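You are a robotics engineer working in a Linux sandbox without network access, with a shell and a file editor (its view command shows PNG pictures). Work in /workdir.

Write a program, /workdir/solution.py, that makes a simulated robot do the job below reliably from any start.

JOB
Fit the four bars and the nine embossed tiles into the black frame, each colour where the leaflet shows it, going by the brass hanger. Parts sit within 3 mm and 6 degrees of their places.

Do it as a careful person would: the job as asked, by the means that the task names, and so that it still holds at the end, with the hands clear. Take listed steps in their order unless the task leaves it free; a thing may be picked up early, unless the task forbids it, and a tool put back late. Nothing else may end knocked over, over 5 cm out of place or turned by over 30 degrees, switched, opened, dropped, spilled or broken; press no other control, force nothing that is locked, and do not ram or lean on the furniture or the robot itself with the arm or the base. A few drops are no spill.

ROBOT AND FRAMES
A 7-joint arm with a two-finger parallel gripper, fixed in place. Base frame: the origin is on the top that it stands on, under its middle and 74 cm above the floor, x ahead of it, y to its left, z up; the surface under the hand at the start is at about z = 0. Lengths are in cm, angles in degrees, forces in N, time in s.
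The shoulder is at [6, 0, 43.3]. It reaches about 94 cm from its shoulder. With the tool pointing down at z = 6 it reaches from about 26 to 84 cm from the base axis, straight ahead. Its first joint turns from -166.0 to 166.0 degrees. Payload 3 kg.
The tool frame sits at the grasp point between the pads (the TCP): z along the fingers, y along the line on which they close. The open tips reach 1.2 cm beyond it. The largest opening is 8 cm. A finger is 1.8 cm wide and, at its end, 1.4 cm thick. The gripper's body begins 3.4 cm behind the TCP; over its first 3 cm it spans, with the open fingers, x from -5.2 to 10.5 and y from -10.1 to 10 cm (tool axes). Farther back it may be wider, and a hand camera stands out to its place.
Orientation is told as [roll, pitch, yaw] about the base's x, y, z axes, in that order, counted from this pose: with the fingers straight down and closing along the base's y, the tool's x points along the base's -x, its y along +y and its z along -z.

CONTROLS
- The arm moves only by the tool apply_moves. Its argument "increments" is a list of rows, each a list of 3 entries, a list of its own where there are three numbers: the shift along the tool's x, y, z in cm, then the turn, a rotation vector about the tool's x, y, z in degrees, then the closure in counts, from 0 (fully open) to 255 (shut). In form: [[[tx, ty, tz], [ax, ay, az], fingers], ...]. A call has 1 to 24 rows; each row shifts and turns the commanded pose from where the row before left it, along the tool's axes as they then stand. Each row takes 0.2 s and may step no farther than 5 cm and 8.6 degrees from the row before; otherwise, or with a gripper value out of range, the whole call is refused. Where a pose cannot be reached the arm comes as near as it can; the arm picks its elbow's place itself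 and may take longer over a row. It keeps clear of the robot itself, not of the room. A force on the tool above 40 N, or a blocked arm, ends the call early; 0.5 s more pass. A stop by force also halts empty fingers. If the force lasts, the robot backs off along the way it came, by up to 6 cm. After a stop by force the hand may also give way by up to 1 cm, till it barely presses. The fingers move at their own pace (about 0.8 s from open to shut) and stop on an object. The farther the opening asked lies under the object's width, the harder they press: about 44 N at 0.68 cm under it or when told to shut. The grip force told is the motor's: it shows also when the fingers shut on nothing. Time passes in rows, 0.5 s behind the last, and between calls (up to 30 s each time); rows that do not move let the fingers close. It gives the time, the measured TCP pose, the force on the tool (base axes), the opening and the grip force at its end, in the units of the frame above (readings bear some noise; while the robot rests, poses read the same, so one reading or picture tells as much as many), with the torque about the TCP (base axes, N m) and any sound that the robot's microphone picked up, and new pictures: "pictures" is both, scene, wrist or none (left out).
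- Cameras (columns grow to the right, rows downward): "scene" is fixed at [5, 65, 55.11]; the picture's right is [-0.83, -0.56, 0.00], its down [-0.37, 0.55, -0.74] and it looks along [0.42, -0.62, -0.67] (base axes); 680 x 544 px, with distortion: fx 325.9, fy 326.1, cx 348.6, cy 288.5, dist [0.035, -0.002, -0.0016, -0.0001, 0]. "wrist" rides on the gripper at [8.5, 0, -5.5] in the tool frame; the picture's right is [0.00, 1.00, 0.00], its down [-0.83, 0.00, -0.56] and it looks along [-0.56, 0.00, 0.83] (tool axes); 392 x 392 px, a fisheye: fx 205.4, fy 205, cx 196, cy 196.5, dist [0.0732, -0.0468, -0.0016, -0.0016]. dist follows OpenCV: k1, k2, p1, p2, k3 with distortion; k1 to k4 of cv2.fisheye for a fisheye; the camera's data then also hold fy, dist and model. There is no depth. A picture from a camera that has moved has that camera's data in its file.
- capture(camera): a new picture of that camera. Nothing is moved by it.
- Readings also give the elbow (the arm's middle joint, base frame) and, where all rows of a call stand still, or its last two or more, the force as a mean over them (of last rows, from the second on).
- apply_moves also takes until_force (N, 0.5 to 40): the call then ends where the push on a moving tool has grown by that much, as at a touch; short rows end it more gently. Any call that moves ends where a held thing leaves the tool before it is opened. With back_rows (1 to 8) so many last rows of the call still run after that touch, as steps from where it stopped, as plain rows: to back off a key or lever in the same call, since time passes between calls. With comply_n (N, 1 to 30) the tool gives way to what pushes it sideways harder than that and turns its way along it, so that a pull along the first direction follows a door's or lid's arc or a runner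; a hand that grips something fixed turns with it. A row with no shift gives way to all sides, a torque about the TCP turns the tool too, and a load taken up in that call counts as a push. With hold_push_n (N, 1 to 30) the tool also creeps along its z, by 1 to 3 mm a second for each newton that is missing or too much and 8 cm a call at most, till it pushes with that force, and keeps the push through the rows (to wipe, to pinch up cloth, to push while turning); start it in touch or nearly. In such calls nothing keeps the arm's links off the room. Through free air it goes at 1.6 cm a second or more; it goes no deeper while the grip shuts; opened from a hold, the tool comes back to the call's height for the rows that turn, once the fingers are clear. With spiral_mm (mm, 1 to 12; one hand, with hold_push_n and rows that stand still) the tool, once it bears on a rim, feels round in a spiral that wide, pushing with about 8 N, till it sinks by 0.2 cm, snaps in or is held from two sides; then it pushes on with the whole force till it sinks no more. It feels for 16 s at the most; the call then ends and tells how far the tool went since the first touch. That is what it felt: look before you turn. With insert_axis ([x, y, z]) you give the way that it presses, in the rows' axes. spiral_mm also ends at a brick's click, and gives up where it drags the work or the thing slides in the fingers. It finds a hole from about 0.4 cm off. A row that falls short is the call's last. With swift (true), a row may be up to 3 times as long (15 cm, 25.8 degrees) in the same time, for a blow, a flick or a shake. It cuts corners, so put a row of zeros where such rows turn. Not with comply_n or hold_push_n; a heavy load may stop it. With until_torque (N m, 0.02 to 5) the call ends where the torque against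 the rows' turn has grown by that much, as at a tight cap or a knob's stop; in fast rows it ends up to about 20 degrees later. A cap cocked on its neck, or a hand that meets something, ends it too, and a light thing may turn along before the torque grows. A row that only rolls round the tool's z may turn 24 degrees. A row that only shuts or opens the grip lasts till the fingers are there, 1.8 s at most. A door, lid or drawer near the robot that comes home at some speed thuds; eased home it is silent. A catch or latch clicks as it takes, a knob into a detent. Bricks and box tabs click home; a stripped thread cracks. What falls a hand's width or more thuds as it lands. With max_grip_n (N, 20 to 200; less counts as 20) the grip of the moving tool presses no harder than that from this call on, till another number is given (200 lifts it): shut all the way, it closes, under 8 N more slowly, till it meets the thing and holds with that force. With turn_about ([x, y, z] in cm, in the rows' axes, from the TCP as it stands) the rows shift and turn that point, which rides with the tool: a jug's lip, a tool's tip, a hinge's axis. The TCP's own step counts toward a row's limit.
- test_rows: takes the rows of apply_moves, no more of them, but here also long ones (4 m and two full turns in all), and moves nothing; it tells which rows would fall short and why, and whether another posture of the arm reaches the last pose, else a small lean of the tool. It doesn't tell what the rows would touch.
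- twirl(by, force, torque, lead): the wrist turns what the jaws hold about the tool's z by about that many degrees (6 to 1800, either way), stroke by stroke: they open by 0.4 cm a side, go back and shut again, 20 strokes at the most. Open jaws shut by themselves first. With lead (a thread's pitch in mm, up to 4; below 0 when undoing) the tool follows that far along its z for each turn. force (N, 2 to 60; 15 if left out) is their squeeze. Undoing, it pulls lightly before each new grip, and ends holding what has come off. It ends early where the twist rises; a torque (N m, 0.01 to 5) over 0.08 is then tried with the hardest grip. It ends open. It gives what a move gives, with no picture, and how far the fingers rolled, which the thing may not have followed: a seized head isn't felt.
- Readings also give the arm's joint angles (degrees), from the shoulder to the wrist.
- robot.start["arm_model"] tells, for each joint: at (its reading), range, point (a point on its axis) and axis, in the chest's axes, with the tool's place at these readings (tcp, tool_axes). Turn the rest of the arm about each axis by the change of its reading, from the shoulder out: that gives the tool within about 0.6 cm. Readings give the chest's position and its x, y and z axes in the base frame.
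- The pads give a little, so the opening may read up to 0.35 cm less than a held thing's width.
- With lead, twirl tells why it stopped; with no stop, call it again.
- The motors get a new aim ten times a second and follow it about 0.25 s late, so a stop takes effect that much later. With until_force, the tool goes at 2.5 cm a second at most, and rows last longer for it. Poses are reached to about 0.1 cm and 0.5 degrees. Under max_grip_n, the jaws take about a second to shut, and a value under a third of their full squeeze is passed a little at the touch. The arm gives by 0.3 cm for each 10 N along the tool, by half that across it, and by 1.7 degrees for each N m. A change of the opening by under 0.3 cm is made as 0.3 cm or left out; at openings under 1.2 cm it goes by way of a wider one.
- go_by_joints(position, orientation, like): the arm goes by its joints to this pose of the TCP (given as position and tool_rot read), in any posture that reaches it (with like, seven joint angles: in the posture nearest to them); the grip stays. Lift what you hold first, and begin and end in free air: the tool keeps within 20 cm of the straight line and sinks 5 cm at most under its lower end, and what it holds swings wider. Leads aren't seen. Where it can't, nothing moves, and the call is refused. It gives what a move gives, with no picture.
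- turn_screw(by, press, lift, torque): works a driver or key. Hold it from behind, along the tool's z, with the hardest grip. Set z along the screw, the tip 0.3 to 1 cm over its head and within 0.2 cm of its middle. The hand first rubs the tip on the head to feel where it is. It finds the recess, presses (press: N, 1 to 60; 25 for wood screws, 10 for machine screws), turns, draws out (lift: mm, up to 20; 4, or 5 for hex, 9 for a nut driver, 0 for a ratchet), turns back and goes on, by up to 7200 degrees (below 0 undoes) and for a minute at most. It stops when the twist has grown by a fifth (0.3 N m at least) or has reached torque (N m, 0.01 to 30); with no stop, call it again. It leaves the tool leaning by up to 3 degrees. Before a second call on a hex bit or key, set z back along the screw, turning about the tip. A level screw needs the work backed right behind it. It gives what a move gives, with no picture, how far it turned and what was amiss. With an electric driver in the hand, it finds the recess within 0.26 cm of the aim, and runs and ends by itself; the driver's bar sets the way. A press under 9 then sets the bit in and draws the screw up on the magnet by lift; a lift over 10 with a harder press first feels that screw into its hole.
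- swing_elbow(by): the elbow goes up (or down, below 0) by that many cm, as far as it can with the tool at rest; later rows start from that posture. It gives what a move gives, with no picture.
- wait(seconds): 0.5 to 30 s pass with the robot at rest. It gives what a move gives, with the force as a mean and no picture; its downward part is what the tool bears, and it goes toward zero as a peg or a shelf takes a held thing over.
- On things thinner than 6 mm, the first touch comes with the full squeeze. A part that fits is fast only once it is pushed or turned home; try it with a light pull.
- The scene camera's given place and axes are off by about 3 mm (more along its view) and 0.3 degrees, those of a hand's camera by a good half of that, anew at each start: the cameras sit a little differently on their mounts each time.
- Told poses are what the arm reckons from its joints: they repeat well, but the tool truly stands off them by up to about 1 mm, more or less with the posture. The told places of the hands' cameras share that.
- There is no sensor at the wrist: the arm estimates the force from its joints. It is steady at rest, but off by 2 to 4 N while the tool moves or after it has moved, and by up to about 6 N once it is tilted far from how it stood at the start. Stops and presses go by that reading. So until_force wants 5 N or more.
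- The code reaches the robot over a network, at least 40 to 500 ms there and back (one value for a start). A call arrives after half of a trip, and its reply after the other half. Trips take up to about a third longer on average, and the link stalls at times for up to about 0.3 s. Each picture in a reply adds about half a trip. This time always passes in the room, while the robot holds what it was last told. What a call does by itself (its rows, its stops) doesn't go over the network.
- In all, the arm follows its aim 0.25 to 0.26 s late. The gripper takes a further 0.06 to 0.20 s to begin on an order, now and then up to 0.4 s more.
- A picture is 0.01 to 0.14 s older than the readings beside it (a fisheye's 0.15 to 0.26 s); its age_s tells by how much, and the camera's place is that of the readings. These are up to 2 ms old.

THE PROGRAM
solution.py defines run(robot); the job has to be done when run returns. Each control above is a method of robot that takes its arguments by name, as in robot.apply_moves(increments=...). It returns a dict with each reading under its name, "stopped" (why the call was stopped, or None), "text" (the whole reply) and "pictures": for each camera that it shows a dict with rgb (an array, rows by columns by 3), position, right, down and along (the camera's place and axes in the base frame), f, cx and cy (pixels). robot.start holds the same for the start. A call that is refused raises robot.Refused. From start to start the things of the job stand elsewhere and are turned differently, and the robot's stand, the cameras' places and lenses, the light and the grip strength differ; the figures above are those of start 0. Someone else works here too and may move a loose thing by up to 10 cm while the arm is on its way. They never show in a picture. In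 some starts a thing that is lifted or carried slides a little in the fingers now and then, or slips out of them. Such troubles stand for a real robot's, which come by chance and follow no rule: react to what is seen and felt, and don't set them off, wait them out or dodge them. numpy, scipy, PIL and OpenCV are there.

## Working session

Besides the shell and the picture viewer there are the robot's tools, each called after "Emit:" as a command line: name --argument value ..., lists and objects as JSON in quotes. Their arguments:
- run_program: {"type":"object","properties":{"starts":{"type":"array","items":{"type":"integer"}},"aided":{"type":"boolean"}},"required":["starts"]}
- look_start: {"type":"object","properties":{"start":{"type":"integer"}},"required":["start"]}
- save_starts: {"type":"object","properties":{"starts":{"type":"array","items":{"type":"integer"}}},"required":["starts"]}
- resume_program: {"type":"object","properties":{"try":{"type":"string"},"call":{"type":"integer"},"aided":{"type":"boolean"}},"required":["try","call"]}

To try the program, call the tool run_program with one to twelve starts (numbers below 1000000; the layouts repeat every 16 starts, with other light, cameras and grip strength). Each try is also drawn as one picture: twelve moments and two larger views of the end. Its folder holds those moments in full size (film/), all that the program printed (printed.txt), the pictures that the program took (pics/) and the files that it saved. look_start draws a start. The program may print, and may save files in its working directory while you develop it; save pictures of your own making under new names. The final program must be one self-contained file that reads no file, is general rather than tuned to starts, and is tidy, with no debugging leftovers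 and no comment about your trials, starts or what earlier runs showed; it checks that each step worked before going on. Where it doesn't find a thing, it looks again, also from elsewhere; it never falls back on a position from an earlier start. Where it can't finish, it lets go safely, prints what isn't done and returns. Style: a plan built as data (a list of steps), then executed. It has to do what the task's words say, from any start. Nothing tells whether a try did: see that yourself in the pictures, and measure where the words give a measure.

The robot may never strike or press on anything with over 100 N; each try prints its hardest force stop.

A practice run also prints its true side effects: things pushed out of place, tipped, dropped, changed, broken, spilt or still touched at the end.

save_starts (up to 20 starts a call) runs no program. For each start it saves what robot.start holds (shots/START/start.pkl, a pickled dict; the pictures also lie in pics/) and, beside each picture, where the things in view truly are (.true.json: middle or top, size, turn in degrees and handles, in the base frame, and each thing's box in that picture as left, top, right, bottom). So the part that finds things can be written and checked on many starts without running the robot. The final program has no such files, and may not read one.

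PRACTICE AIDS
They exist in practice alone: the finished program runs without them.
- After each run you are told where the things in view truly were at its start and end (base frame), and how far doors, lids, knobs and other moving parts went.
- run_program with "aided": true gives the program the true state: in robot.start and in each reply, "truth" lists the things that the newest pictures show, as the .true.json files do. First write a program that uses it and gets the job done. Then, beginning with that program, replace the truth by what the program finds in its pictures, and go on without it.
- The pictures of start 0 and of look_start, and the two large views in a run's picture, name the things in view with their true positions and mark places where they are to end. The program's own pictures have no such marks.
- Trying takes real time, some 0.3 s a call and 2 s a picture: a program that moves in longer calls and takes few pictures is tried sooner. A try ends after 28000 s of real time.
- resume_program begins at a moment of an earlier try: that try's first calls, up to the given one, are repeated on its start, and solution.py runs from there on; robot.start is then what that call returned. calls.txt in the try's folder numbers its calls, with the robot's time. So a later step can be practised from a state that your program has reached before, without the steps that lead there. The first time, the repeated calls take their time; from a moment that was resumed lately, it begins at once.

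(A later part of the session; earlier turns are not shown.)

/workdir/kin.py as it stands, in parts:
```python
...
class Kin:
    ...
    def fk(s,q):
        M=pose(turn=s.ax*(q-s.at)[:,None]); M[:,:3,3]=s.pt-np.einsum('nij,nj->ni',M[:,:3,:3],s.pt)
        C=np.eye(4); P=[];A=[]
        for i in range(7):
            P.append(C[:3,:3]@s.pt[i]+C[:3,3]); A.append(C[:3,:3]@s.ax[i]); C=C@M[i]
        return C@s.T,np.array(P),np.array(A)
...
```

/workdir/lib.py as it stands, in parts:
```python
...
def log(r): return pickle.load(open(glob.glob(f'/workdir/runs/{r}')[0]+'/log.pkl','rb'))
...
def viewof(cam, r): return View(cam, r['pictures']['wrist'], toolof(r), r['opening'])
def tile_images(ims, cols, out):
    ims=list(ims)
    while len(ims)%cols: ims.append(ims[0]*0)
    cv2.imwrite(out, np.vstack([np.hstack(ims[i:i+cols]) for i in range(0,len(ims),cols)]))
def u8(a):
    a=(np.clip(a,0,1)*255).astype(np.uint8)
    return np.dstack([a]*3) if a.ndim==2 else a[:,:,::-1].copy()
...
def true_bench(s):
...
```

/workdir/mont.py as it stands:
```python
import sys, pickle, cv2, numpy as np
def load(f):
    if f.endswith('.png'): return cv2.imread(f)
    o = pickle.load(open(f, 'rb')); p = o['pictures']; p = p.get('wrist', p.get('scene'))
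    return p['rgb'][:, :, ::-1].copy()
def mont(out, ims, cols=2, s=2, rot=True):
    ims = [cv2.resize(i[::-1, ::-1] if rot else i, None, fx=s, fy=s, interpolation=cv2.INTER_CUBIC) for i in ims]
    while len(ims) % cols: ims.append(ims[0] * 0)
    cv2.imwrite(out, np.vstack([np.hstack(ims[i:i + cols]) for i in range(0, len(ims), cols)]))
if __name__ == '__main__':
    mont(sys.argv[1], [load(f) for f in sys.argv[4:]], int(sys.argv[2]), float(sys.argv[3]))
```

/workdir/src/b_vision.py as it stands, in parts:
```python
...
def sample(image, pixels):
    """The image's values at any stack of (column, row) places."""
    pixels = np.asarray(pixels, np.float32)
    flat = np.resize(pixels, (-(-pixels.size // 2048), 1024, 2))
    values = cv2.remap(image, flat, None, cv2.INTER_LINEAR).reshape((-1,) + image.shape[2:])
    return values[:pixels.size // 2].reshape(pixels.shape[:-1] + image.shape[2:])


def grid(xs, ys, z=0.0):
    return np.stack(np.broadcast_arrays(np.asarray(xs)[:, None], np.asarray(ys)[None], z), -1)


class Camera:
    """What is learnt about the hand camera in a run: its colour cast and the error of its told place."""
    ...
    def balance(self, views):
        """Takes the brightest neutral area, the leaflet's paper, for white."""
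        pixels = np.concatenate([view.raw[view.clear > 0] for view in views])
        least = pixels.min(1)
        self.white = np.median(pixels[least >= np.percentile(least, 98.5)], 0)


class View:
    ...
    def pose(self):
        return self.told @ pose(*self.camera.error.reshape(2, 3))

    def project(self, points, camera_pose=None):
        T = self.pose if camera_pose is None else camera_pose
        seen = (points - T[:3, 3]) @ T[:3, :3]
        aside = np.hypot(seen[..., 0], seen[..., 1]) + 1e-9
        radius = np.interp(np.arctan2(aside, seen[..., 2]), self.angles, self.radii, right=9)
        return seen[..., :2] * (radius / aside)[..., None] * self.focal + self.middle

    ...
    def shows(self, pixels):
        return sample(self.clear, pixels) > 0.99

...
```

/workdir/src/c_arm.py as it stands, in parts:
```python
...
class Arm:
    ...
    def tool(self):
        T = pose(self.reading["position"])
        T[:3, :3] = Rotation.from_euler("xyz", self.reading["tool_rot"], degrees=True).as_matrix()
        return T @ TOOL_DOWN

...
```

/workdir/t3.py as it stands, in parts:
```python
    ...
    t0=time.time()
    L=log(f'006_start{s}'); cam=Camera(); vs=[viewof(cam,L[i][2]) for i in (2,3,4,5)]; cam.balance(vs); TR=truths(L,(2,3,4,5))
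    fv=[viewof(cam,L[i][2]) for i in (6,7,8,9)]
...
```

```bash
cd /workdir && cat dev_head.py dev_tail.py lib.py kin.py t14.py lg.py ml.py; ls runs; ls shots/0 shots/0/pics
```

```text
def note(*a):
    import numpy as np
    with np.printoptions(precision=2, suppress=True, linewidth=200):
        print('   ', *[round(float(x), 2) if isinstance(x, (float, np.floating)) else x for x in a])


class _Log:
    def __init__(s, robot):
        s._r = robot; s.seen = set(); s.start = robot.start; s.Refused = robot.Refused; s.log = [('start', {}, robot.start)]
    def __getattr__(s, name):
        f = getattr(s._r, name)
        def call(**kw):
            try:
                out = f(**kw)
            except s.Refused as e:
                s.log.append((name, kw, 'refused ' + str(e))); print('      !!', len(s.log) - 1, name, 'refused', e); raise
            s.log.append((name, kw, out))
            extra = [l for l in out['text'].split('\n') if l.split(':')[0] not in ('time_s', 'position', 'tool_rot', 'wrist_force', 'moment', 'opening', 'gripper_force', 'joint angles', 'elbow', 'chest position', 'chest axes', 'every row is in reach', 'taken', 'mean force', "joints allow a turn about the tool's z of") and not (l.startswith("hardest") and l in s.seen)]; s.seen.update(extra)
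            if extra: print('      ##', len(s.log) - 1, name, ' | '.join(extra)[:130])
            return out
        return call
_run = run
def run(robot):
    import pickle, sys, traceback, builtins
    log = _Log(robot); lines = []; g = globals()
    def _print(*a):
        lines.append(f'{len(log.log) - 1:4d} ' + ' '.join(str(x) for x in a))
    g['print'] = _print
    try:
        _run(log)
    except Exception:
        _print('CRASH', traceback.format_exc())
    finally:
        pickle.dump(log.log, open('log.pkl', 'wb')); open('notes.txt', 'w').write('\n'.join(lines) + '\n')
        builtins.print('\n'.join(l[:150] if 'CRASH' not in l else l[-700:] for l in lines if l[5] != ' ' or 'press' in l or 'staging' in l or 'unfolded' in l)[-900:])
import pickle, glob, sys, time
import numpy as np
exec(open('/workdir/dev_head.py').read()); exec(''.join(open(f).read() for f in sorted(glob.glob('/workdir/src/*.py'))))
np.set_printoptions(precision=2, suppress=True, linewidth=200)
def log(r): return pickle.load(open(glob.glob(f'/workdir/runs/{r}')[0]+'/log.pkl','rb'))
def toolof(r):
    T = pose(r["position"]); T[:3, :3] = Rotation.from_euler("xyz", r["tool_rot"], degrees=True).as_matrix(); return T @ TOOL_DOWN
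def viewof(cam, r): return View(cam, r['pictures']['wrist'], toolof(r), r['opening'])
def tile_images(ims, cols, out):
    ims=list(ims)
    while len(ims)%cols: ims.append(ims[0]*0)
    cv2.imwrite(out, np.vstack([np.hstack(ims[i:i+cols]) for i in range(0,len(ims),cols)]))
def u8(a):
    a=(np.clip(a,0,1)*255).astype(np.uint8)
    return np.dstack([a]*3) if a.ndim==2 else a[:,:,::-1].copy()
def draw(view, solids, scale=2, crop=None):
    im=cv2.resize(u8(view.raw),None,fx=scale,fy=scale,interpolation=cv2.INTER_CUBIC)
    for k,(sh,T) in enumerate(solids):
        n,f,a,st=edge_marks(sh,T,view,[s for j,s in enumerate(solids) if j!=k],1.5)
        for p in view.project(carry(T,sh.points[n])):
            x,y=((p+.5)*scale).astype(int)
            im[max(y-1,0):y+1,max(x-1,0):x+1]=(0,255,0)
    if crop is not None:
        x0,y0,w,h=[int(c*scale) for c in crop]; im=im[y0:y0+h,x0:x0+w]
    return im[::-1,::-1]
def truths(L, calls):
    T=[]
    for i in calls:
        for t in L[i][2].get('truth',[]):
            if t not in T: T.append(t)
    return T
import json
COL=dict(zip(itertools.product((1,0,-1),repeat=2),'red blue yellow green silver pink purple orange teal'.split()))
def true_bench(s):
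    TR=[]
    for f in glob.glob(f'/workdir/shots/{s}/pics/*scene*.true.json'):
        j=json.load(open(f)); TR+= j if isinstance(j,list) else j.get('things',j.get('truth'))
    b=Bench()
    for t in TR:
        n=t['name']; c=np.array(t['centre'])
        if n=='tile frame': T=pose(c*(1,1,0),(0,0,t['yaw']+90)); b.frame.pose=T@pose((-.65,0,0))
        elif 'leaflet' in n: b.leaflet.pose=pose(c*(1,1,0),(0,0,t['yaw']+90))@pose((-9.65,0,.55),(0,29.4,0))
        elif 'board' not in n:
            p=next((p for p in b.parts if p.pose is None and n.startswith(p.kind)),None)
            if p: p.pose=pose(c,(0,0,t['yaw']))
    return b
import re
def setup(run):
    L=log(run); txt=open(glob.glob(f'/workdir/runs/{run}')[0]+'/notes.txt').read()
    m=re.search(r'frame \d \[(.*?)\] \S+ \[(.*?)\]',txt); f=np.array(m[1].split(),float)
    cam=Camera(); pics=[i for i,(n,kw,r) in enumerate(L) if i and isinstance(r,dict) and r.get('pictures')]
    vs=[viewof(cam,L[i][2]) for i in pics[:4]]; cam.balance(vs); cam.error=np.array(m[2].split(),float)
    return L,cam,pose(f[:3],f[3:]),pics
def tpose(t): return pose(t['centre'],(0,0,t['yaw']))
from lib import *
class Kin:
    def __init__(s,m):
        s.at=np.array(m['at']); s.rng=np.array(m['range']); s.pt=np.array(m['point'])+(0,0,43.3); s.ax=unit(np.array(m['axis']))
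        s.T=pose(np.array(m['tcp'])+(0,0,43.3)); s.T[:3,:3]=Rotation.from_matrix(np.array(m['tool_axes']).T).as_matrix()
    def fk(s,q):
        M=pose(turn=s.ax*(q-s.at)[:,None]); M[:,:3,3]=s.pt-np.einsum('nij,nj->ni',M[:,:3,:3],s.pt)
        C=np.eye(4); P=[];A=[]
        for i in range(7):
            P.append(C[:3,:3]@s.pt[i]+C[:3,3]); A.append(C[:3,:3]@s.ax[i]); C=C@M[i]
        return C@s.T,np.array(P),np.array(A)
    def jac(s,q):
        T,P,A=s.fk(q); return T,np.vstack([np.cross(A,T[:3,3]-P).T/100,A.T])
def calls(run):
    L=log(run); K=Kin(L[0][2]['arm_model']); prev=L[0][2]; out=[]
    for i,(n,kw,r) in enumerate(L):
        if n=='apply_moves' and not r['stopped'] and 'out of reach' not in r['text']:
            T=toolof(prev); P=[]
            for sh,tu,_ in kw['increments']: T=T@pose(sh,tu); P.append(T)
            out.append((i,np.array(prev['joint angles']),P,np.array(r['joint angles'])))
        if n in('apply_moves','go_by_joints') and isinstance(r,dict): prev=r
    return K,out
if __name__=='__main__':
    K,C=calls('012_start2')
    for i,q0,P,q1 in C[:70]:
        q=q0.copy()
        for T in P:
            for it in range(3):
                T0,J=K.jac(q); e=np.r_[(T[:3,3]-T0[:3,3])/100,Rotation.from_matrix(T[:3,:3]@T0[:3,:3].T).as_rotvec()]
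                q=q+np.degrees(np.linalg.pinv(J)@e)
        n=np.linalg.svd(K.jac(q1)[1])[2][-1]; n*=np.sign(n[2])
        if abs(q1-q0).max()>5 or abs((q1-q)@n)>.5: print(i,len(P),q0.round(),q1.round(),'err',round((q1-q)@n,1),n.round(1))
from kin import *
def sim(K,q,P,damp=0.0,w=1,its=3):
    q=q.copy()
    for T in P:
        for it in range(its):
            T0,J=K.jac(q); e=np.r_[(T[:3,3]-T0[:3,3])/100,Rotation.from_matrix(T[:3,:3]@T0[:3,:3].T).as_rotvec()]
            free=np.ones(7)
            for _ in range(3):
                Jf=J*free; dq=np.degrees(Jf.T@np.linalg.solve(Jf@Jf.T+damp*np.eye(6),e))
                out=((q+dq>K.rng[:,1])&(q>=K.rng[:,1]-1e-6))|((q+dq<K.rng[:,0])&(q<=K.rng[:,0]+1e-6))
                if not out.any(): break
                free[out]=0
            q=np.clip(q+dq,*K.rng.T)
    return q
for run in ('012_start2','012_start0','012_start13'):
    K,C=calls(run); E=[]
    for i,q0,P,q1 in C:
        q=sim(K,q0,P,1e-4)
        if len(P)>8: E.append(abs(q-q1).max())
        if abs(q-q1).max()>9: print(run[4:],i,len(P),q0.round(),q1.round(),(q-q1).round())
    print(np.percentile(E,[50,75,90]))
from lib import *
L=log(sys.argv[1])
for i in range(int(sys.argv[2]),int(sys.argv[3])+1):
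    n,kw,r=L[i]
    if n=='test_rows' or isinstance(r,str): continue
    print(i,n[:5],len(kw.get('increments',[])),r['time_s'],r['position'],r['tool_rot'],'F',r['wrist_force'],'M',r['moment'],r['opening'],r['gripper_force'],(r['stopped'] or '')[:25],'P' if r.get('pictures') else '')
import sys, pickle, numpy as np
from mont import mont
# ml.py out cols scale run:call,call ...
ims=[]
for a in sys.argv[4:]:
    r,c=a.split(':'); L=pickle.load(open(f'runs/{r}/log.pkl','rb'))
    for i in c.split(','):
        p=L[int(i)][2]['pictures']; p=p.get('wrist',p.get('scene')); ims.append(p['rgb'][:,:,::-1].copy())
mont(sys.argv[1],ims,int(sys.argv[2]),float(sys.argv[3]))
002_start1
003_start0
004_start14
005_start0
006_start0
006_start1
006_start13
006_start2
006_start3
006_start4
006_start5
006_start9
007_start0
008_start0
009_start0
010_start0
011_start0
012_start0
012_start13
012_start2
shots/0:
pics
start.pkl

shots/0/pics:
000_scene.json
000_scene.png
000_scene.true.json
000_wrist.json
000_wrist.png
000_wrist.true.json
```

```bash
cd /workdir && python3 -c "
import pickle, pprint
s=pickle.load(open('shots/0/start.pkl','rb'))
pprint.pprint({k:v for k,v in s.items() if k not in ('pictures','text')})
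print(s['text'])
"; cat runs/012_start2/notes.txt | head -150
```

```text
{'arm_model': {'at': [21.88, -6.66, -32.2, 150.77, -6.16, 35.01, -5.09],
               'axis': [[0.0, 0.0, 1.0],
                        [-0.3727, 0.9279, 0.0],
                        [-0.1076, -0.0432, 0.9933],
                        [0.1757, 0.9825, 0.0618],
                        [0.5717, -0.0508, -0.8189],
                        [0.0888, 0.9961, 0.0003],
                        [0.0003, 0.0002, -1.0]],
               'point': [[6.0, 0.0, 0.0],
                         [6.0, 0.0, 0.0],
                         [2.6, -1.37, 31.39],
                         [10.67, -2.86, 32.2],
                         [39.24, -6.29, 5.46],
                         [39.24, -6.29, 5.46],
                         [48.01, -7.07, -5.24]],
               'range': [[-164.0, 164.0],
                         [-99.0, 99.0],
                         [-164.0, 164.0],
                         [6.0, 174.0],
                         [-164.0, 164.0],
                         [-33.0, 179.0],
                         [-209.0, 119.0]],
               'slides': [False, False, False, False, False, False, False],
               'tcp': [48.01, -7.07, -15.24],
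               'tool_axes': [[-1.0, 0.0001, -0.0003],
                             [0.0001, 1.0, 0.0002],
                             [0.0003, 0.0002, -1.0]]},
 'chest axes': [[1.0, 0.0004, 0.0], [-0.0004, 1.0, 0.0], [0.0, 0.0, 1.0]],
 'chest position': [0.01, -0.0, 43.32],
 'elbow': [10.69, -2.9, 75.51],
 'gripper_force': 0.1,
 'joint angles': [21.9, -6.7, -32.2, 150.8, -6.2, 35.0, -5.1],
 'moment': [0.0, 0.0, 0.0],
 'opening': 7.99,
 'position': [48.02, -7.03, 28.05],
 'stopped': None,
 'time_s': 0.0,
 'tool_rot': [0.0, 0.0, 0.0],
 'wrist_force': [0.0, 0.0, 0.0]}
time_s: 0.0
position: [48.02, -7.03, 28.05]
tool_rot: [0.0, 0.0, 0.0]
wrist_force: [0.0, 0.0, 0.0]
moment: [0.0, 0.0, 0.0]
opening: 7.99
gripper_force: 0.1
joint angles: [21.9, -6.7, -32.2, 150.8, -6.2, 35.0, -5.1]
elbow: [10.69, -2.9, 75.51]
chest position: [0.01, -0.0, 43.32]
chest axes: [[1.0, 0.0004, 0.0], [-0.0004, 1.0, 0.0], [0.0, 0.0, 1.0]]
   5     leaflet [46.5  39.69  0.75 -0.22 29.64  0.48] 0.96
   5     frame in survey [0.94 0.26 0.36]
  13     hanger [ 0.14  0.02 -0.    0.02]
  13     frame 4 [32.88 30.74  0.    0.01  0.01  7.56] 0.98 [ 0.24  0.1   0.31 -0.12  0.15  0.05]
  13     red tile [39.88  2.05  1.9  -0.    0.   52.73] [1.13]
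  13     orange tile [42.13 -5.79  1.68  3.7  17.63  3.05] [0.67]
  13     yellow tile [26.41 -4.9   1.9   0.   -0.   -2.78] [0.37]
  13     green tile [20.14 -1.32  1.9  -0.   -0.   -6.77] [0.85]
  13     teal tile [21.25  6.23  1.9  -0.    0.   -6.45] [0.77]
  13     blue tile [30.24 14.67  1.9  -0.   -0.   39.98] [0.6]
  13     purple tile [27.47  3.13  1.9  -0.   -0.   37.27] [0.95]
  13     pink tile [22.28 13.8   1.9  -0.    0.   -7.42] [0.74]
  13     dark bar [31.5  59.88  1.4   0.    0.   89.91] [0.21 0.31]
  13     pale bar [25.72 64.43  1.4  -0.    0.   80.84] [0.29 0.34 0.13]
  13     dark bar [13.08 60.3   1.09 -2.37 -5.09 46.56] [0.21]
  13     pale bar [36.02 53.48  1.39  0.   -0.   75.48] [0.29 0.13]
  13     silver tile [41.69 14.02  1.9  -0.   -0.   27.16] [0.46]
  16     hanger [ 0.31  0.01 -0.    0.  ]
  16     cells [1.   1.   0.99 1.   1.   1.   1.   0.97 1.  ] 0.47 0.06
  17     dark bar [0.  0.  0.9 0.  0.  0. ] 2.6 0.05 68.1
  18       seen [-0.01 -0.03  0.   -0.   -0.   -0.08] 0.0 0.51 [ 58.  50.  10.  99. -14.  32. -14.]
  26       grip [-0.04 -0.03  0.   -0.11 -0.03  0.  ] [0.52 0.47 0.47]
  26       frame [-0.01 -0.01  0.02  0.01  0.03  0.  ] 0.94
  34       in (1, -1) 0.05 0.01 [0.2 0.4 0.3]
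  37       frame [ 0.28  0.16 -0.02 -0.02 -0.01  0.04] 0.95
  37       seat dark bar [-0.08 -0.03  0.15 -0.35  0.86 -0.04] 0.87
  38     dark bar [0.  0.  0.9 0.  0.  0. ] 2.6 0.05 96.2
  39       seen [ 0.   -0.05  0.02 -0.08  0.25  0.09] 5.36 0.37 [ 92.  45.  -7. 110.  -0.  25.  41.]
  47       grip [-0.01 -0.08  0.03  0.08  0.24  0.23] [0.58 0.53 0.53]
  47       frame [ 0.01  0.03  0.    0.03 -0.01  0.02] 0.89
  55       in (1, -1) 0.05 0.08 [-1.3  0.5  0.7]
  58       frame [ 0.23  0.08  0.01  0.   -0.01 -0.33] 0.94
  58       seat dark bar [-0.08 -0.    0.1  -0.43  0.54  0.08] 0.91
  59     pale bar [0.  0.  0.9 0.  0.  0. ] 2.6 0.05 124.7
  60       seen [ 0.01 -0.05  0.01  0.    0.   -0.13] 0.0 1.08 [ 51.  46.   9. 108. -15.  27.  -5.]
  68       grip [ 0.1  -0.01  0.   -0.03 -0.07  0.06] [0.53 0.52 0.48]
  68       frame [ 0.02  0.02 -0.01 -0.06 -0.01  0.11] 0.91
  76       ## 76 apply_moves stopped in row 5: the force on the tool changed by as much as was asked; the commanded pose now lies on the row's line, as far alo
  76       in (1, 1) 0.05 0.43 [ 1.2 -0.2 -0.3]
  79       in (1, 1) 0.05 -0.01 [-0.6  0.4  0.3]
  82       frame [ 0.1   0.19 -0.02  0.02 -0.   -0.19] 0.92
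  82       seat pale bar [-0.    0.01 -0.02 -0.02  0.3  -0.11] 0.94
  83     pale bar [0.  0.  0.9 0.  0.  0. ] 2.6 0.05 160.4
  84       seen [-0.05  0.01 -0.    0.   -0.   -0.07] 0.0 1.11 [ 64.  53.  10.  93. -13.  35.   0.]
  92       grip [ 0.06 -0.01  0.04 -0.02  0.1  -0.1 ] [0.59 0.58 0.54]
  92       frame [ 0.04  0.    0.01 -0.02  0.01  0.06] 0.89
 100       in (1, 1) 0.05 -0.02 [ 1.2 -0.5  1.2]
 103       frame [ 0.07  0.28  0.    0.03 -0.02  0.47] 0.91
 103       seat pale bar [-0.   -0.03  0.    0.16 -0.31 -0.12] 0.95
 104     red tile [0. 0. 1. 0. 0. 0.] 5.4 0.5 189.0
 105       seen [ 0.05 -0.02 -0.    0.    0.    0.01] 0.0 1.22 [  3.  25.   2. 161.   9.  -6.  33.]
 113       grip [ 0.06 -0.01  0.24 -0.02  0.03  0.01] [0.22 0.73 0.22]
 113       frame [ 0.01  0.01 -0.02 -0.01  0.02 -0.15] 0.89
 121       in (-1, -1) 0.65 -0.07 [0.1 0.8 0.3]
 124       frame [-0.14 -0.12  0.02 -0.04 -0.01 -0.13] 0.95
 124       seat red tile [-0.06 -0.11  0.03 -0.21  0.59 -0.01] 0.88
 125     yellow tile [0. 0. 1. 0. 0. 0.] 5.4 0.5 215.3
 126       seen [ 0.21  0.1   0.   -0.   -0.    1.3 ] 0.0 1.13 [-49.  38.  42. 174.  48. -33.  36.]
 127       ## 127 test_rows would fall short: row 1, 2 (row 1: joint 4, 6 at its end (1 is at the shoulder); short by 2.9 cm and 1.0 degrees; another posture 
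 128       ## 128 test_rows would fall short: row 1, 2, 3, 4 (row 1: joint 4, 6 at its end (1 is at the shoulder); short by 0.5 cm and 2.0 degrees; another po
 129       ## 129 test_rows would fall short: row 1, 2, 3, 4 (row 1: joint 4, 6 at its end (1 is at the shoulder); short by 0.5 cm and 2.0 degrees; another po
 130       ## 130 test_rows would fall short: row 6, 7, 8, 9 (row 6: the arm would meet the robot's body; short by 3.0 cm and 0.0 degrees; another posture of 
 131     yellow tile [ 0.21  0.    1.15  0.   10.    0.  ] 5.4 0.5 221.6
 132       ## 132 apply_moves the forearm leant on something, up to 65 N | hardest press of base, trunk or arm so far: 65 N | stops so far: 1 | stopped in row 3
 132 Trouble at 'fit the yellow tile': stopped in row 3: the arm was blocked (forearm on something outside); the commanded pose is now the measured one
 133       ## 133 apply_moves the forearm leant on something, up to 24 N | hardest press of base, trunk or arm so far: 65 N | stops so far: 1
 135       ## 135 apply_moves the forearm leant on something, up to 9 N | hardest press of base, trunk or arm so far: 65 N | stops so far: 1
 137       ## 137 apply_moves hardest press of base, trunk or arm so far: 65 N | stops so far: 1
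 139       ## 139 apply_moves hardest press of base, trunk or arm so far: 65 N | stops so far: 1
 141       ## 141 apply_moves hardest press of base, trunk or arm so far: 65 N | stops so far: 1
 141     leaflet [46.87 40.03  0.52 -0.09 28.95  0.39] 0.96
 141     frame in survey [0.93 0.92 0.38 0.13]
 141     orange tile [42.16 -5.79  1.72  1.08 15.62  1.48] [0.64]
 141     yellow tile [26.5  -4.93  1.9  -0.   -0.   -1.01] [0.41]
 141     green tile [20.17 -1.27  1.9  -0.   -0.   -7.07] [0.83]
 141     teal tile [21.21  6.26  1.9  -0.    0.   -7.92] [0.81]
 141     blue tile [30.27 14.67  1.9  -0.    0.   40.44] [0.71]
 141     purple tile [27.52  3.15  1.9  -0.    0.   36.64] [1.08]
 141     pink tile [22.32 13.77  1.9  -0.    0.   -7.67] [0.75]
 141     silver tile [41.73 13.98  1.9  -0.   -0.   27.97] [0.45]
 142     yellow tile [0. 0. 1. 0. 0. 0.] 5.4 0.5 239.0
 143       ## 143 apply_moves hardest press of base, trunk or arm so far: 65 N | stops so far: 1
 144       ## 144 apply_moves hardest press of base, trunk or arm so far: 65 N | stops so far: 1
 144       seen [ 0.18 -0.    0.   -0.    0.   -0.4 ] 0.0 1.19 [-49.  37.  42. 174.  49. -33.  34.]
 145       ## 145 test_rows would fall short: row 1, 2 (row 1: joint 4, 6 at its end (1 is at the shoulder); short by 3.0 cm and 1.0 degrees; another posture 
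 146       ## 146 test_rows would fall short: row 1, 2, 3, 4 (row 1: joint 4, 6 at its end (1 is at the shoulder); short by 0.5 cm and 1.0 degrees; another po
 147       ## 147 test_rows would fall short: row 1, 2, 3, 4 (row 1: joint 4, 6 at its end (1 is at the shoulder); short by 0.5 cm and 1.0 degrees; another po
 148       ## 148 test_rows would fall short: row 6, 7, 8, 9 (row 6: the arm would meet the robot's body; short by 3.0 cm and 0.0 degrees; another posture of 
 149       ## 149 test_rows would fall short: row 1, 2, 3 (row 1: joint 4, 6 at its end (1 is at the shoulder); short by 0.8 cm and 1.0 degrees; another postu
 150       ## 150 test_rows would fall short: row 1, 2, 3 (row 1: joint 4, 6 at its end (1 is at the shoulder); short by 1.2 cm and 10.0 degrees; another post
 151     yellow tile [ 0.21  0.    1.15  0.   10.    0.  ] 5.4 0.5 264.1
 152       ## 152 apply_moves hardest press of base, trunk or arm so far: 65 N | stops so far: 1
 152       seen [ 0.07  0.01  0.    0.   -0.    0.18] 0.0 1.25 [ -8.  21.   4. 174.  24.  -5. -26.]
 154       ## 154 apply_moves hardest press of base, trunk or arm so far: 65 N | stops so far: 1
 155       ## 155 apply_moves hardest press of base, trunk or arm so far: 65 N | stops so far: 1
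 156       ## 156 apply_moves hardest press of base, trunk or arm so far: 65 N | stops so far: 1
 157       ## 157 apply_moves hardest press of base, trunk or arm so far: 65 N | stops so far: 1
 158       ## 158 apply_moves hardest press of base, trunk or arm so far: 65 N | stops so far: 1
 160       ## 160 apply_moves hardest press of base, trunk or arm so far: 65 N | stops so far: 1
 160       grip [-0.05 -0.02  0.09  0.17  0.52 -0.04] [0.78 0.69 0.69]
 160       frame [-0.01 -0.04  0.03  0.08 -0.    0.16] 0.88
 162       ## 162 apply_moves hardest press of base, trunk or arm so far: 65 N | stops so far: 1
 163       ## 163 apply_moves hardest press of base, trunk or arm so far: 65 N | stops so far: 1
 164       ## 164 apply_moves hardest press of base, trunk or arm so far: 65 N | stops so far: 1
 165       ## 165 apply_moves hardest press of base, trunk or arm so far: 65 N | stops so far: 1
 166       ## 166 apply_moves hardest press of base, trunk or arm so far: 65 N | stops so far: 1
 167       ## 167 apply_moves hardest press of base, trunk or arm so far: 65 N | stops so far: 1
 168       ## 168 apply_moves hardest press of base, trunk or arm so far: 65 N | stops so far: 1 | stopped in row 3: the force on the tool changed by as much as
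 168       in (-1, -1) 0.55 0.54 [1.4 0.9 0.8]
 169       ## 169 apply_moves hardest press of base, trunk or arm so far: 65 N | stops so far: 1
 170       ## 170 apply_moves hardest press of base, trunk or arm so far: 65 N | stops so far: 1
 171       ## 171 apply_moves hardest press of base, trunk or arm so far: 65 N | stops so far: 1
 171       in (-1, -1) 0.55 -0.06 [ 1.2 -0.9  0.2]
 172       ## 172 apply_moves hardest press of base, trunk or arm so far: 65 N | stops so far: 1
 173       ## 173 apply_moves hardest press of base, trunk or arm so far: 65 N | stops so far: 1
 174       ## 174 apply_moves hardest press of base, trunk or arm so far: 65 N | stops so far: 1
 174       frame [-0.19 -0.09 -0.04  0.    0.01 -0.77] 0.93
 174       seat yellow tile [-0.1  -0.05  0.28 -0.74  1.65 -0.07] 0.79
 177       ## 177 apply_moves hardest press of base, trunk or arm so far: 65 N | stops so far: 1
 178       ## 178 apply_moves hardest press of base, trunk or arm so far: 65 N | stops so far: 1 | stopped in row 20: the force on the tool changed by as much a
 178       press yellow tile 0.01
 179       ## 179 apply_moves hardest press of base, trunk or arm so far: 65 N | stops so far: 1
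 180     blue tile [0. 0. 1. 0. 0. 0.] 5.4 0.5 310.2
 181       ## 181 apply_moves hardest press of base, trunk or arm so far: 65 N | stops so far: 1
 181       seen [ 0.05 -0.08 -0.   -0.    0.    0.72] 0.0 1.26 [ 28.  24.   6. 169.  10. -13. -17.]
 183       ## 183 apply_moves hardest press of base, trunk or arm so far: 65 N | stops so far: 1
 184       ## 184 apply_moves hardest press of base, trunk or arm so far: 65 N | stops so far: 1
 185       ## 185 apply_moves hardest press of base, trunk or arm so far: 65 N | stops so far: 1
 186       ## 186 apply_moves hardest press of base, trunk or arm so far: 65 N | stops so far: 1
 187       ## 187 apply_moves hardest press of base, trunk or arm so far: 65 N | stops so far: 1
 189       ## 189 apply_moves hardest press of base, trunk or arm so far: 65 N | stops so far: 1
 189       grip [-0.06 -0.04  0.07  0.02 -1.04  0.13] [0.81 0.73 0.73]
 189       frame [-0.05 -0.01  0.01 -0.02 -0.   -0.03] 0.94
 191       ## 191 apply_moves hardest press of base, trunk or arm so far: 65 N | stops so far: 1
 192       ## 192 apply_moves hardest press of base, trunk or arm so far: 65 N | stops so far: 1
 193       ## 193 apply_moves hardest press of base, trunk or arm so far: 65 N | stops so far: 1
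 194       ## 194 apply_moves hardest press of base, trunk or arm so far: 65 N | stops so far: 1
 195       ## 195 apply_moves hardest press of base, trunk or arm so far: 65 N | stops so far: 1
 196       ## 196 apply_moves hardest press of base, trunk or arm so far: 65 N | stops so far: 1
 197       ## 197 apply_moves hardest press of base, trunk or arm so far: 65 N | stops so far: 1
 197       in (-1, 1) 0.55 -0.04 [-0.2 -0.6 -0.7]
 198       ## 198 apply_moves hardest press of base, trunk or arm so far: 65 N | stops so far: 1
 199       ## 199 apply_moves hardest press of base, trunk or arm so far: 65 N | stops so far: 1
 200       ## 200 apply_moves hardest press of base, trunk or arm so far: 65 N | stops so far: 1
 200       frame [-0.08 -0.21  0.    0.03 -0.   -0.37] 0.9
 200       seat blue tile [-0.13  0.05  0.03  0.16  0.94  0.12] 0.81
 201     green tile [ -0.21   0.     1.15   0.   -10.     0.  ] 5.4 0.5 335.1
 202       ## 202 apply_moves hardest press of base, trunk or arm so far: 65 N | stops so far: 1
 202       seen [ 0.02  0.15  0.   -0.   -0.   -0.45] 0.0 1.16 [ -26.   25.   -3.  166. -119.    3.  -82.]
 204       ## 204 apply_moves hardest press of base, trunk or arm so far: 65 N | stops so far: 1
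```

```bash
cd /workdir && export OMP_NUM_THREADS=1 && python3 ml.py m.png 4 1.0 012_start2:2,3,4,5 012_start13:2,3,4,5 012_start0:2,3,4,5 && cat t13.py && cat shots/8/pics/000_scene.true.json | head -60
```

```text
from lib import *
ims=[]
for s in range(16):
    st=pickle.load(open(f'shots/{s}/start.pkl','rb')); p=st['pictures']['scene']
    g=grid(np.arange(80,-10,-.4),np.arange(40,-70,-.4),0)
    R=np.array([p['right'],p['down'],p['along']]); q=(g-p['position'])@R.T
    px=q[...,:2]/q[...,2:]; r2=(px**2).sum(-1,keepdims=True); px=px*(1+p['dist'][0]*r2+p['dist'][1]*r2**2)*[p['f'],p['fy']]+[p['cx'],p['cy']]
    im=u8(sample(p['rgb'].astype(np.float32)/255,px))
    im=cv2.resize(im,None,fx=1.6,fy=1.6)
    for y in range(-60,0,10): cv2.line(im,(int((40-y)*4),340),(int((40-y)*4),360),(0,0,255),1); cv2.putText(im,str(y),(int((40-y)*4)-14,335),0,.35,(0,0,255))
    b=true_bench(s); cv2.putText(im,f"{s} fy{b.frame.pose[1,3]:.0f} min{min(q.pose[1,3] for q in b.parts if q.pose is not None):.0f} tool{st['position'][1]:.0f}",(5,15),0,.5,(255,0,0),2)
    ims.append(im)
tile_images(ims,4,'m.png')
{"time_s": 0.0, "things": [{"name": "tile frame", "centre": [33.0, 35.3, 0.9], "size": [17.8, 19.1, 1.8], "yaw": -89.0, "tilt": 0, "foot_top_z": [0.0, 1.8], "box": [318, 249, 413, 335]}, {"name": "dark bar", "centre": [13.4, 55.9, 1.1], "size": [16.3, 1.2, 1.2], "yaw": 54.0, "tilt": 7, "foot_top_z": [0.0, 2.3], "box": [316, 393, 391, 406]}, {"name": "dark bar", "centre": [30.5, 62.4, 1.4], "size": [16.3, 1.2, 1.2], "yaw": -93.0, "tilt": 0, "foot_top_z": [0.8, 2.0], "box": [251, 337, 315, 384]}, {"name": "pale bar", "centre": [25.5, 62.7, 1.4], "size": [16.3, 1.2, 1.2], "yaw": -93.0, "tilt": 0, "foot_top_z": [0.8, 2.0], "box": [262, 352, 327, 403]}, {"name": "pale bar", "centre": [35.9, 54.6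, 1.4], "size": [16.3, 1.2, 1.2], "yaw": 97.0, "tilt": 0, "foot_top_z": [0.8, 2.0], "box": [271, 299, 324, 348]}, {"name": "purple embossed tile", "centre": [28.4, 7.0, 1.9], "size": [4.0, 4.0, 2.2], "yaw": -89.0, "tilt": 0, "foot_top_z": [0.8, 3.0], "box": [437, 231, 459, 251]}, {"name": "orange embossed tile", "centre": [43.0, -6.0, 1.8], "size": [4.0, 4.0, 2.2], "yaw": -109.0, "tilt": 19, "foot_top_z": [-0.1, 3.7], "box": [430, 185, 448, 200]}, {"name": "teal embossed tile", "centre": [20.8, 6.9, 1.9], "size": [4.0, 4.0, 2.2], "yaw": -89.0, "tilt": 0, "foot_top_z": [0.8, 3.0], "box": [458, 247, 481, 268]}, {"name": "green embossed tile", "centre": [20.9, -0.7, 1.9], "size": [4.0, 4.0, 2.2], "yaw": -89.0, "tilt": 0, "foot_top_z": [0.8, 3.0], "box": [474, 232, 497, 253]}, {"name": "silver embossed tile", "centre": [36.4, 13.3, 1.9], "size": [4.0, 4.0, 2.2], "yaw": -175.0, "tilt": 0, "foot_top_z": [0.8, 3.0], "box": [403, 226, 423, 245]}, {"name": "pink embossed tile", "centre": [20.7, 14.5, 1.9], "size": [4.0, 4.0, 2.2], "yaw": -89.0, "tilt": 0, "foot_top_z": [0.8, 3.0], "box": [440, 262, 463, 283]}, {"name": "red embossed tile", "centre": [37.8, 7.0, 1.9], "size": [4.0, 4.0, 2.2], "yaw": 146.0, "tilt": 0, "foot_top_z": [0.8, 3.0], "box": [415, 214, 433, 230]}, {"name": "blue embossed tile", "centre": [33.6, 20.2, 1.6], "size": [4.0, 4.0, 2.2], "yaw": 90.0, "tilt": 17, "foot_top_z": [0.0, 3.3], "box": [392, 244, 412, 265]}, {"name": "yellow embossed tile", "centre": [34.9, -4.9, 1.9], "size": [4.0, 4.0, 2.2], "yaw": -50.0, "tilt": 0, "foot_top_z": [0.8, 3.0], "box": [449, 200, 465, 216]}, {"name": "tile panel leaflet", "centre": [58.1, 36.3, 13.3], "size": [42.0, 19.3, 26.5], "yaw": -90.0, "tilt": 0, "foot_top_z": [0.0, 26.5], "box": [189, 109, 379, 297]}, {"name": "inked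 tile board", "centre": [29.4, 6.0, 0.4], "size": [26.0, 26.0, 0.8], "yaw": -89.0, "tilt": 0, "foot_top_z": [0.0, 0.8], "box": [383, 197, 510, 296]}]}
```

View /workdir/m.png

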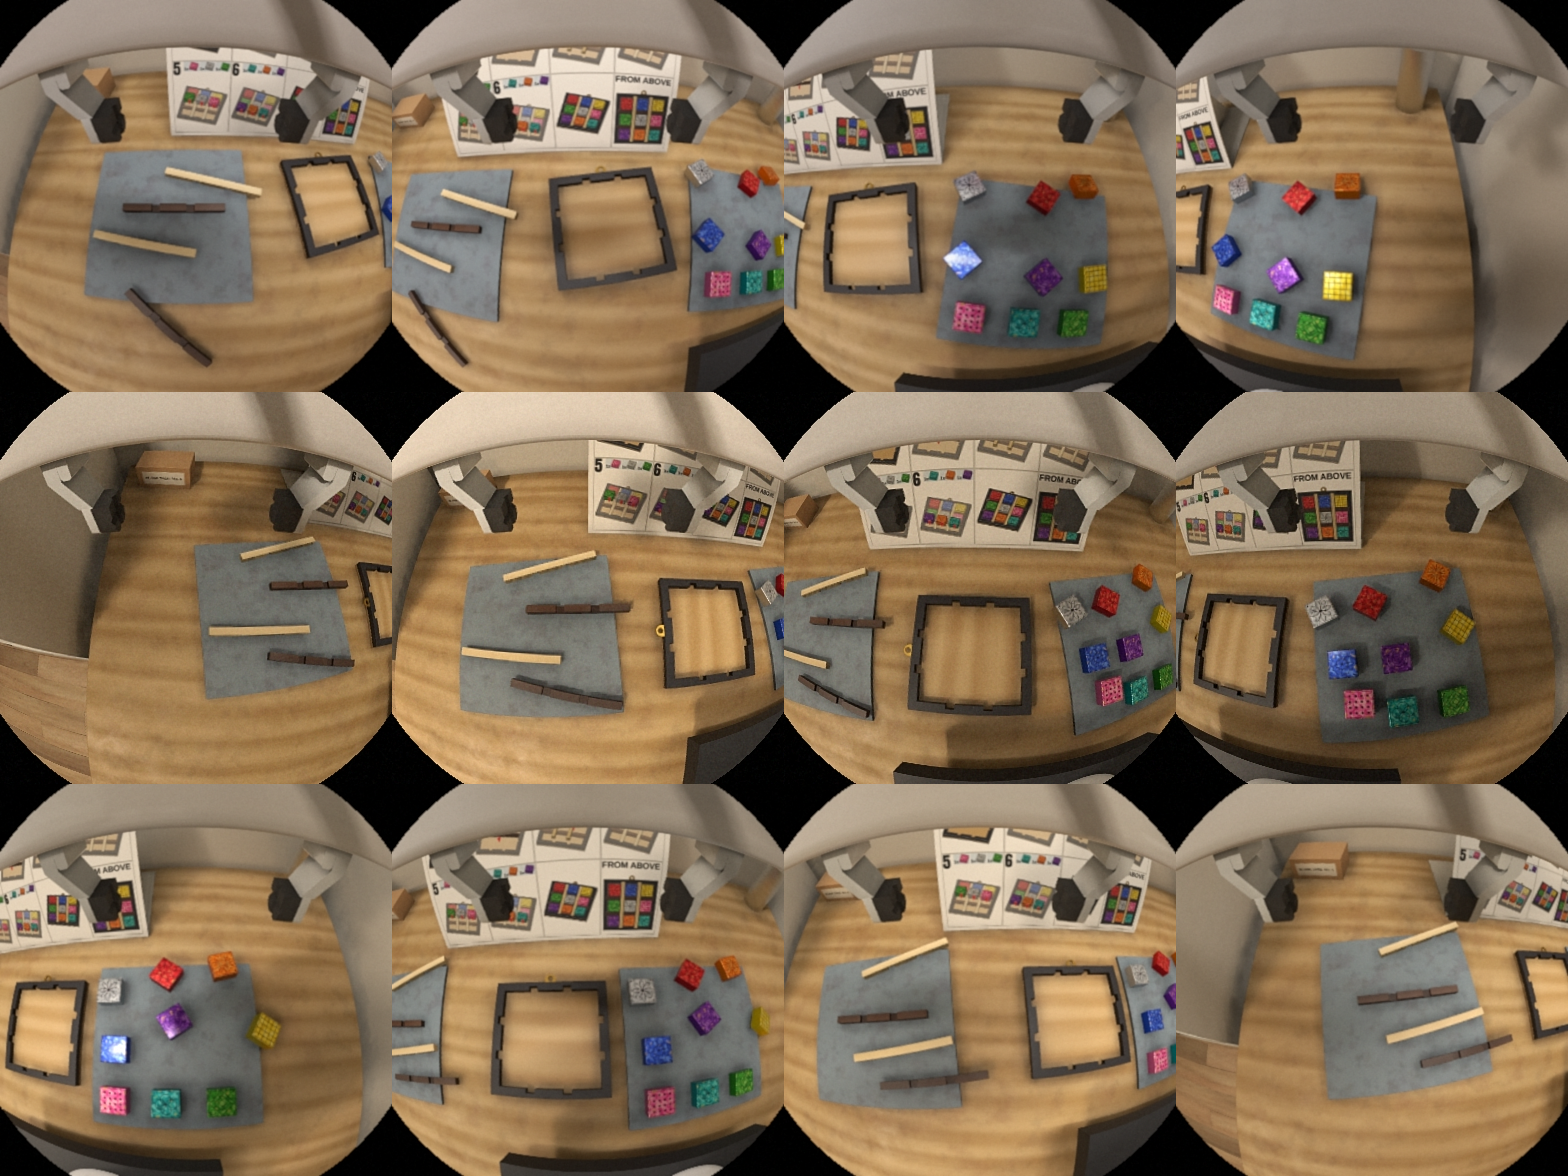

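```bash
cd /workdir && export OMP_NUM_THREADS=1 && cat t3.py | head -30 && cat > t15.py <<'E'
from lib import *
ims=[]
for s in (0,1,2,3,4,5,9,13):
    L=log(f'006_start{s}'); cam=Camera(); pics=[i for i,(n,kw,r) in enumerate(L) if i and isinstance(r,dict) and r.get('pictures')]
    vs=[viewof(cam,L[i][2]) for i in pics[:4]]; cam.balance(vs); b=true_bench(s); fy=b.frame.pose[1,3]
    g=grid(np.arange(80,0,-.25),np.arange(120,-70,-.25),0)
    tot=0;W=1e-9
    for v in vs:
        px=v.project(g); w=v.shows(px)*(20/np.linalg.norm(g-v.pose[:3,3],axis=-1))**8
        tot=tot+w[...,None]*sample(v.raw/cam.white,px); W=W+w
    im=u8(tot/W[...,None])
    for y in range(-60,120,10): cv2.line(im,(int((120-y)*4),305),(int((120-y)*4),320),(0,0,255),1); cv2.putText(im,str(y),(int((120-y)*4)-10,300),0,.35,(0,0,255))
    cv2.putText(im,f"{s} fy{fy:.0f} {[round(v.tool[1,3]) for v in vs]}",(5,15),0,.5,(255,0,0),2)
    ims.append(im)
tile_images(ims,2,'m.png')
E
python3 t15.py
```

```text
from lib import *
for s in map(int,sys.argv[1:]):
    t0=time.time()
    L=log(f'006_start{s}'); cam=Camera(); vs=[viewof(cam,L[i][2]) for i in (2,3,4,5)]; cam.balance(vs); TR=truths(L,(2,3,4,5))
    fv=[viewof(cam,L[i][2]) for i in (6,7,8,9)]
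    c=sweep(Thing('dark',FRAME),vs,lambda g:(g[...,0]>16)&(g[...,0]<50))[0][1]
    F,_=fit_edges(FRAME,c,fv,c,[1,1,.02,.1,.1,5],reaches=(9,5,3,2,1.5),camera_spread=[.2]*3+[.25]*3)
    b=Bench(); b.put_frame(F); b.leaflet.pose=true_bench(s).leaflet.pose
    out=[]
    for p in b.parts[4:]:
        t=[t for t in TR if t['name'].startswith(p.kind)][0]; T=tpose(t)
        g=min((g for c,g in sweep(p,vs,b.open_ground)[:5]),key=lambda g:apart(g,T))
        a=sight_near(p,vs,g,LOOSE_SPREAD[TILE],b.solids()); r=sight_lying(p,vs,g,LOOSE_SPREAD[TILE],b.solids())
        e=r.pose[:3,3]-T[:3,3]
        if p.kind=='silver' or t['tilt'] or abs(e).max()>.15 or tilt(r.pose)>1: print(s,p.kind,e,round(wrap(heading(r.pose)-t['yaw'],90),1),'tilt',t['tilt'],round(tilt(r.pose),1),round(tilt(a.pose),1),'grade',round(r.grade,2),round(a.grade,2))
```

View /workdir/m.png

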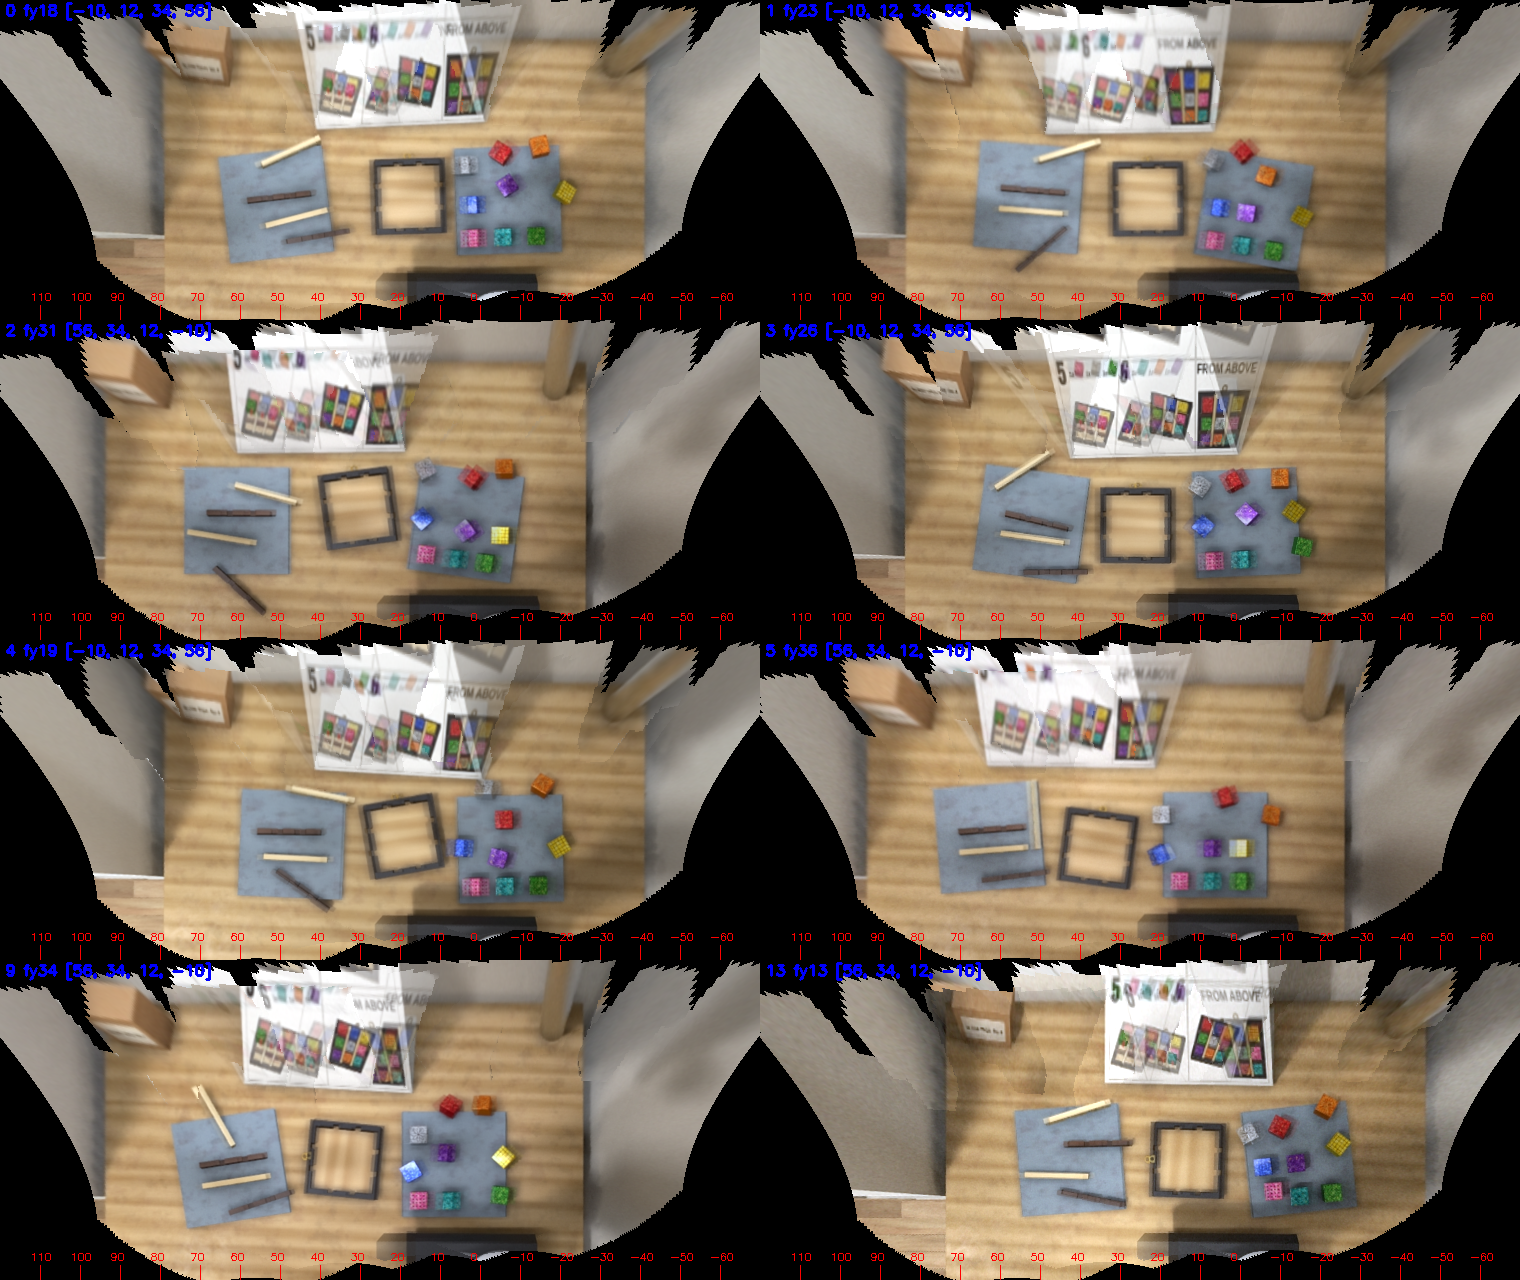

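```bash
cd /workdir && export OMP_NUM_THREADS=1 && cat > t16.py <<'E'
from kin import *
L=log('012_start2'); K=Kin(L[0][2]['arm_model'])
for i in (126,132,133,135,137,144):
    r=L[i][2]; q=np.array(r['joint angles']); T,P,A=K.fk(q); e,w=P[3],P[4]; foot=w+A[4]*((e-w)@A[4]); top=P[2]
    print(i,q,'elbow',e,r['elbow'],'a4',A[3],'foot',foot,'top',top,'wrist',w,'a6',A[5])
ims=[]
for s in (0,2,8,13):
    st=pickle.load(open(f'shots/{s}/start.pkl','rb')); p=st['pictures']['scene']; K=Kin(st['arm_model']); T,P,A=K.fk(np.array(st['joint angles']))
    e,w=P[3],P[4]; foot=w+A[4]*((e-w)@A[4])
    im=p['rgb'][:,:,::-1].copy()
    for g,c in ((w,(0,0,255)),(w+7.5*A[5],(0,255,0)),(w-7.5*A[5],(255,0,0)),(foot,(0,255,255)),(e+5.5*A[3],(0,255,0)),(e-5.5*A[3],(255,0,0))):
        R=np.array([p['right'],p['down'],p['along']]); q=(g-p['position'])@R.T
        px=q[:2]/q[2]; r2=(px**2).sum(); px=px*(1+p['dist'][0]*r2+p['dist'][1]*r2**2)*[p['f'],p['fy']]+[p['cx'],p['cy']]
        cv2.circle(im,tuple(px.astype(int)),int(6*p['f']/q[2]),c,1)
    ims.append(im)
tile_images(ims,2,'m.png')
E
python3 t16.py
```

```text
126 [-49.3  37.6  41.6 174.   47.9 -33.   36. ] elbow [ 25.91 -14.75  64.57] [25.9, -14.71, 64.6] a4 [0.22 0.89 0.41] foot [ 33.56 -15.29  61.51] top [ 18.58 -14.62  68.34] wrist [21.93  2.31 29.42] a6 [ 0.84  0.55 -0.  ]
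132 [-61.6  38.9  47.5 174.2  49.2 -30.8  25.7] elbow [ 22.85 -18.38  64.39] [22.9, -18.4, 64.41] a4 [0.32 0.83 0.46] foot [ 30.48 -19.76  61.56] top [ 15.44 -17.46  67.89] wrist [22.55  0.91 30.18] a6 [0.91 0.41 0.04]
133 [-61.6  38.8  47.5 174.2  49.2 -30.8  25.7] elbow [ 22.83 -18.35  64.43] [22.9, -18.29, 64.39] a4 [0.32 0.83 0.46] foot [ 30.46 -19.73  61.61] top [ 15.42 -17.42  67.93] wrist [22.56  0.89 30.19] a6 [0.91 0.41 0.04]
135 [-17.3 -12.5  -9.6 162.3 -16.9  39.8 -32.4] elbow [ 6.65 -1.64 75.91] [6.7, -1.71, 75.9] a4 [0.45 0.89 0.04] foot [12.96 -4.98 80.04] top [-0.53  2.03 74.15] wrist [ 30.68 -12.54  46.81] a6 [ 0.21  0.97 -0.11]
137 [  4.6 -17.2   8.6 166.5   1.7  42.6  -8.7] elbow [ 4.36  1.11 75.9 ] [4.38, 1.11, 75.89] a4 [-0.22  0.97 -0.04] foot [11.25  2.86 80.09] top [-3.31 -0.75 73.49] wrist [30.59  5.76 47.04] a6 [-0.2   0.98 -0.03]
144 [-49.3  37.2  42.4 173.9  49.4 -32.8  33.5] elbow [ 25.84 -14.54  64.79] [25.79, -14.52, 64.79] a4 [0.21 0.89 0.41] foot [ 33.53 -14.99  61.82] top [ 18.46 -14.49  68.47] wrist [22.12  2.48 29.58] a6 [ 0.84  0.54 -0.01]Traceback (most recent call last):
  File "/workdir/t16.py", line 14, in <module>
    cv2.circle(im,tuple(px.astype(int)),int(6*p['f']/q[2]),c,1)
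    ~~~~~~~~~~^^^^^^^^^^^^^^^^^^^^^^^^^^^^^^^^^^^^^^^^^^^^^^^^^
cv2.error: OpenCV(4.12.0) /io/opencv/modules/imgproc/src/drawing.cpp:1912: error: (-215:Assertion failed) radius >= 0 && thickness <= MAX_THICKNESS && 0 <= shift && shift <= XY_SHIFT in function 'circle'
```

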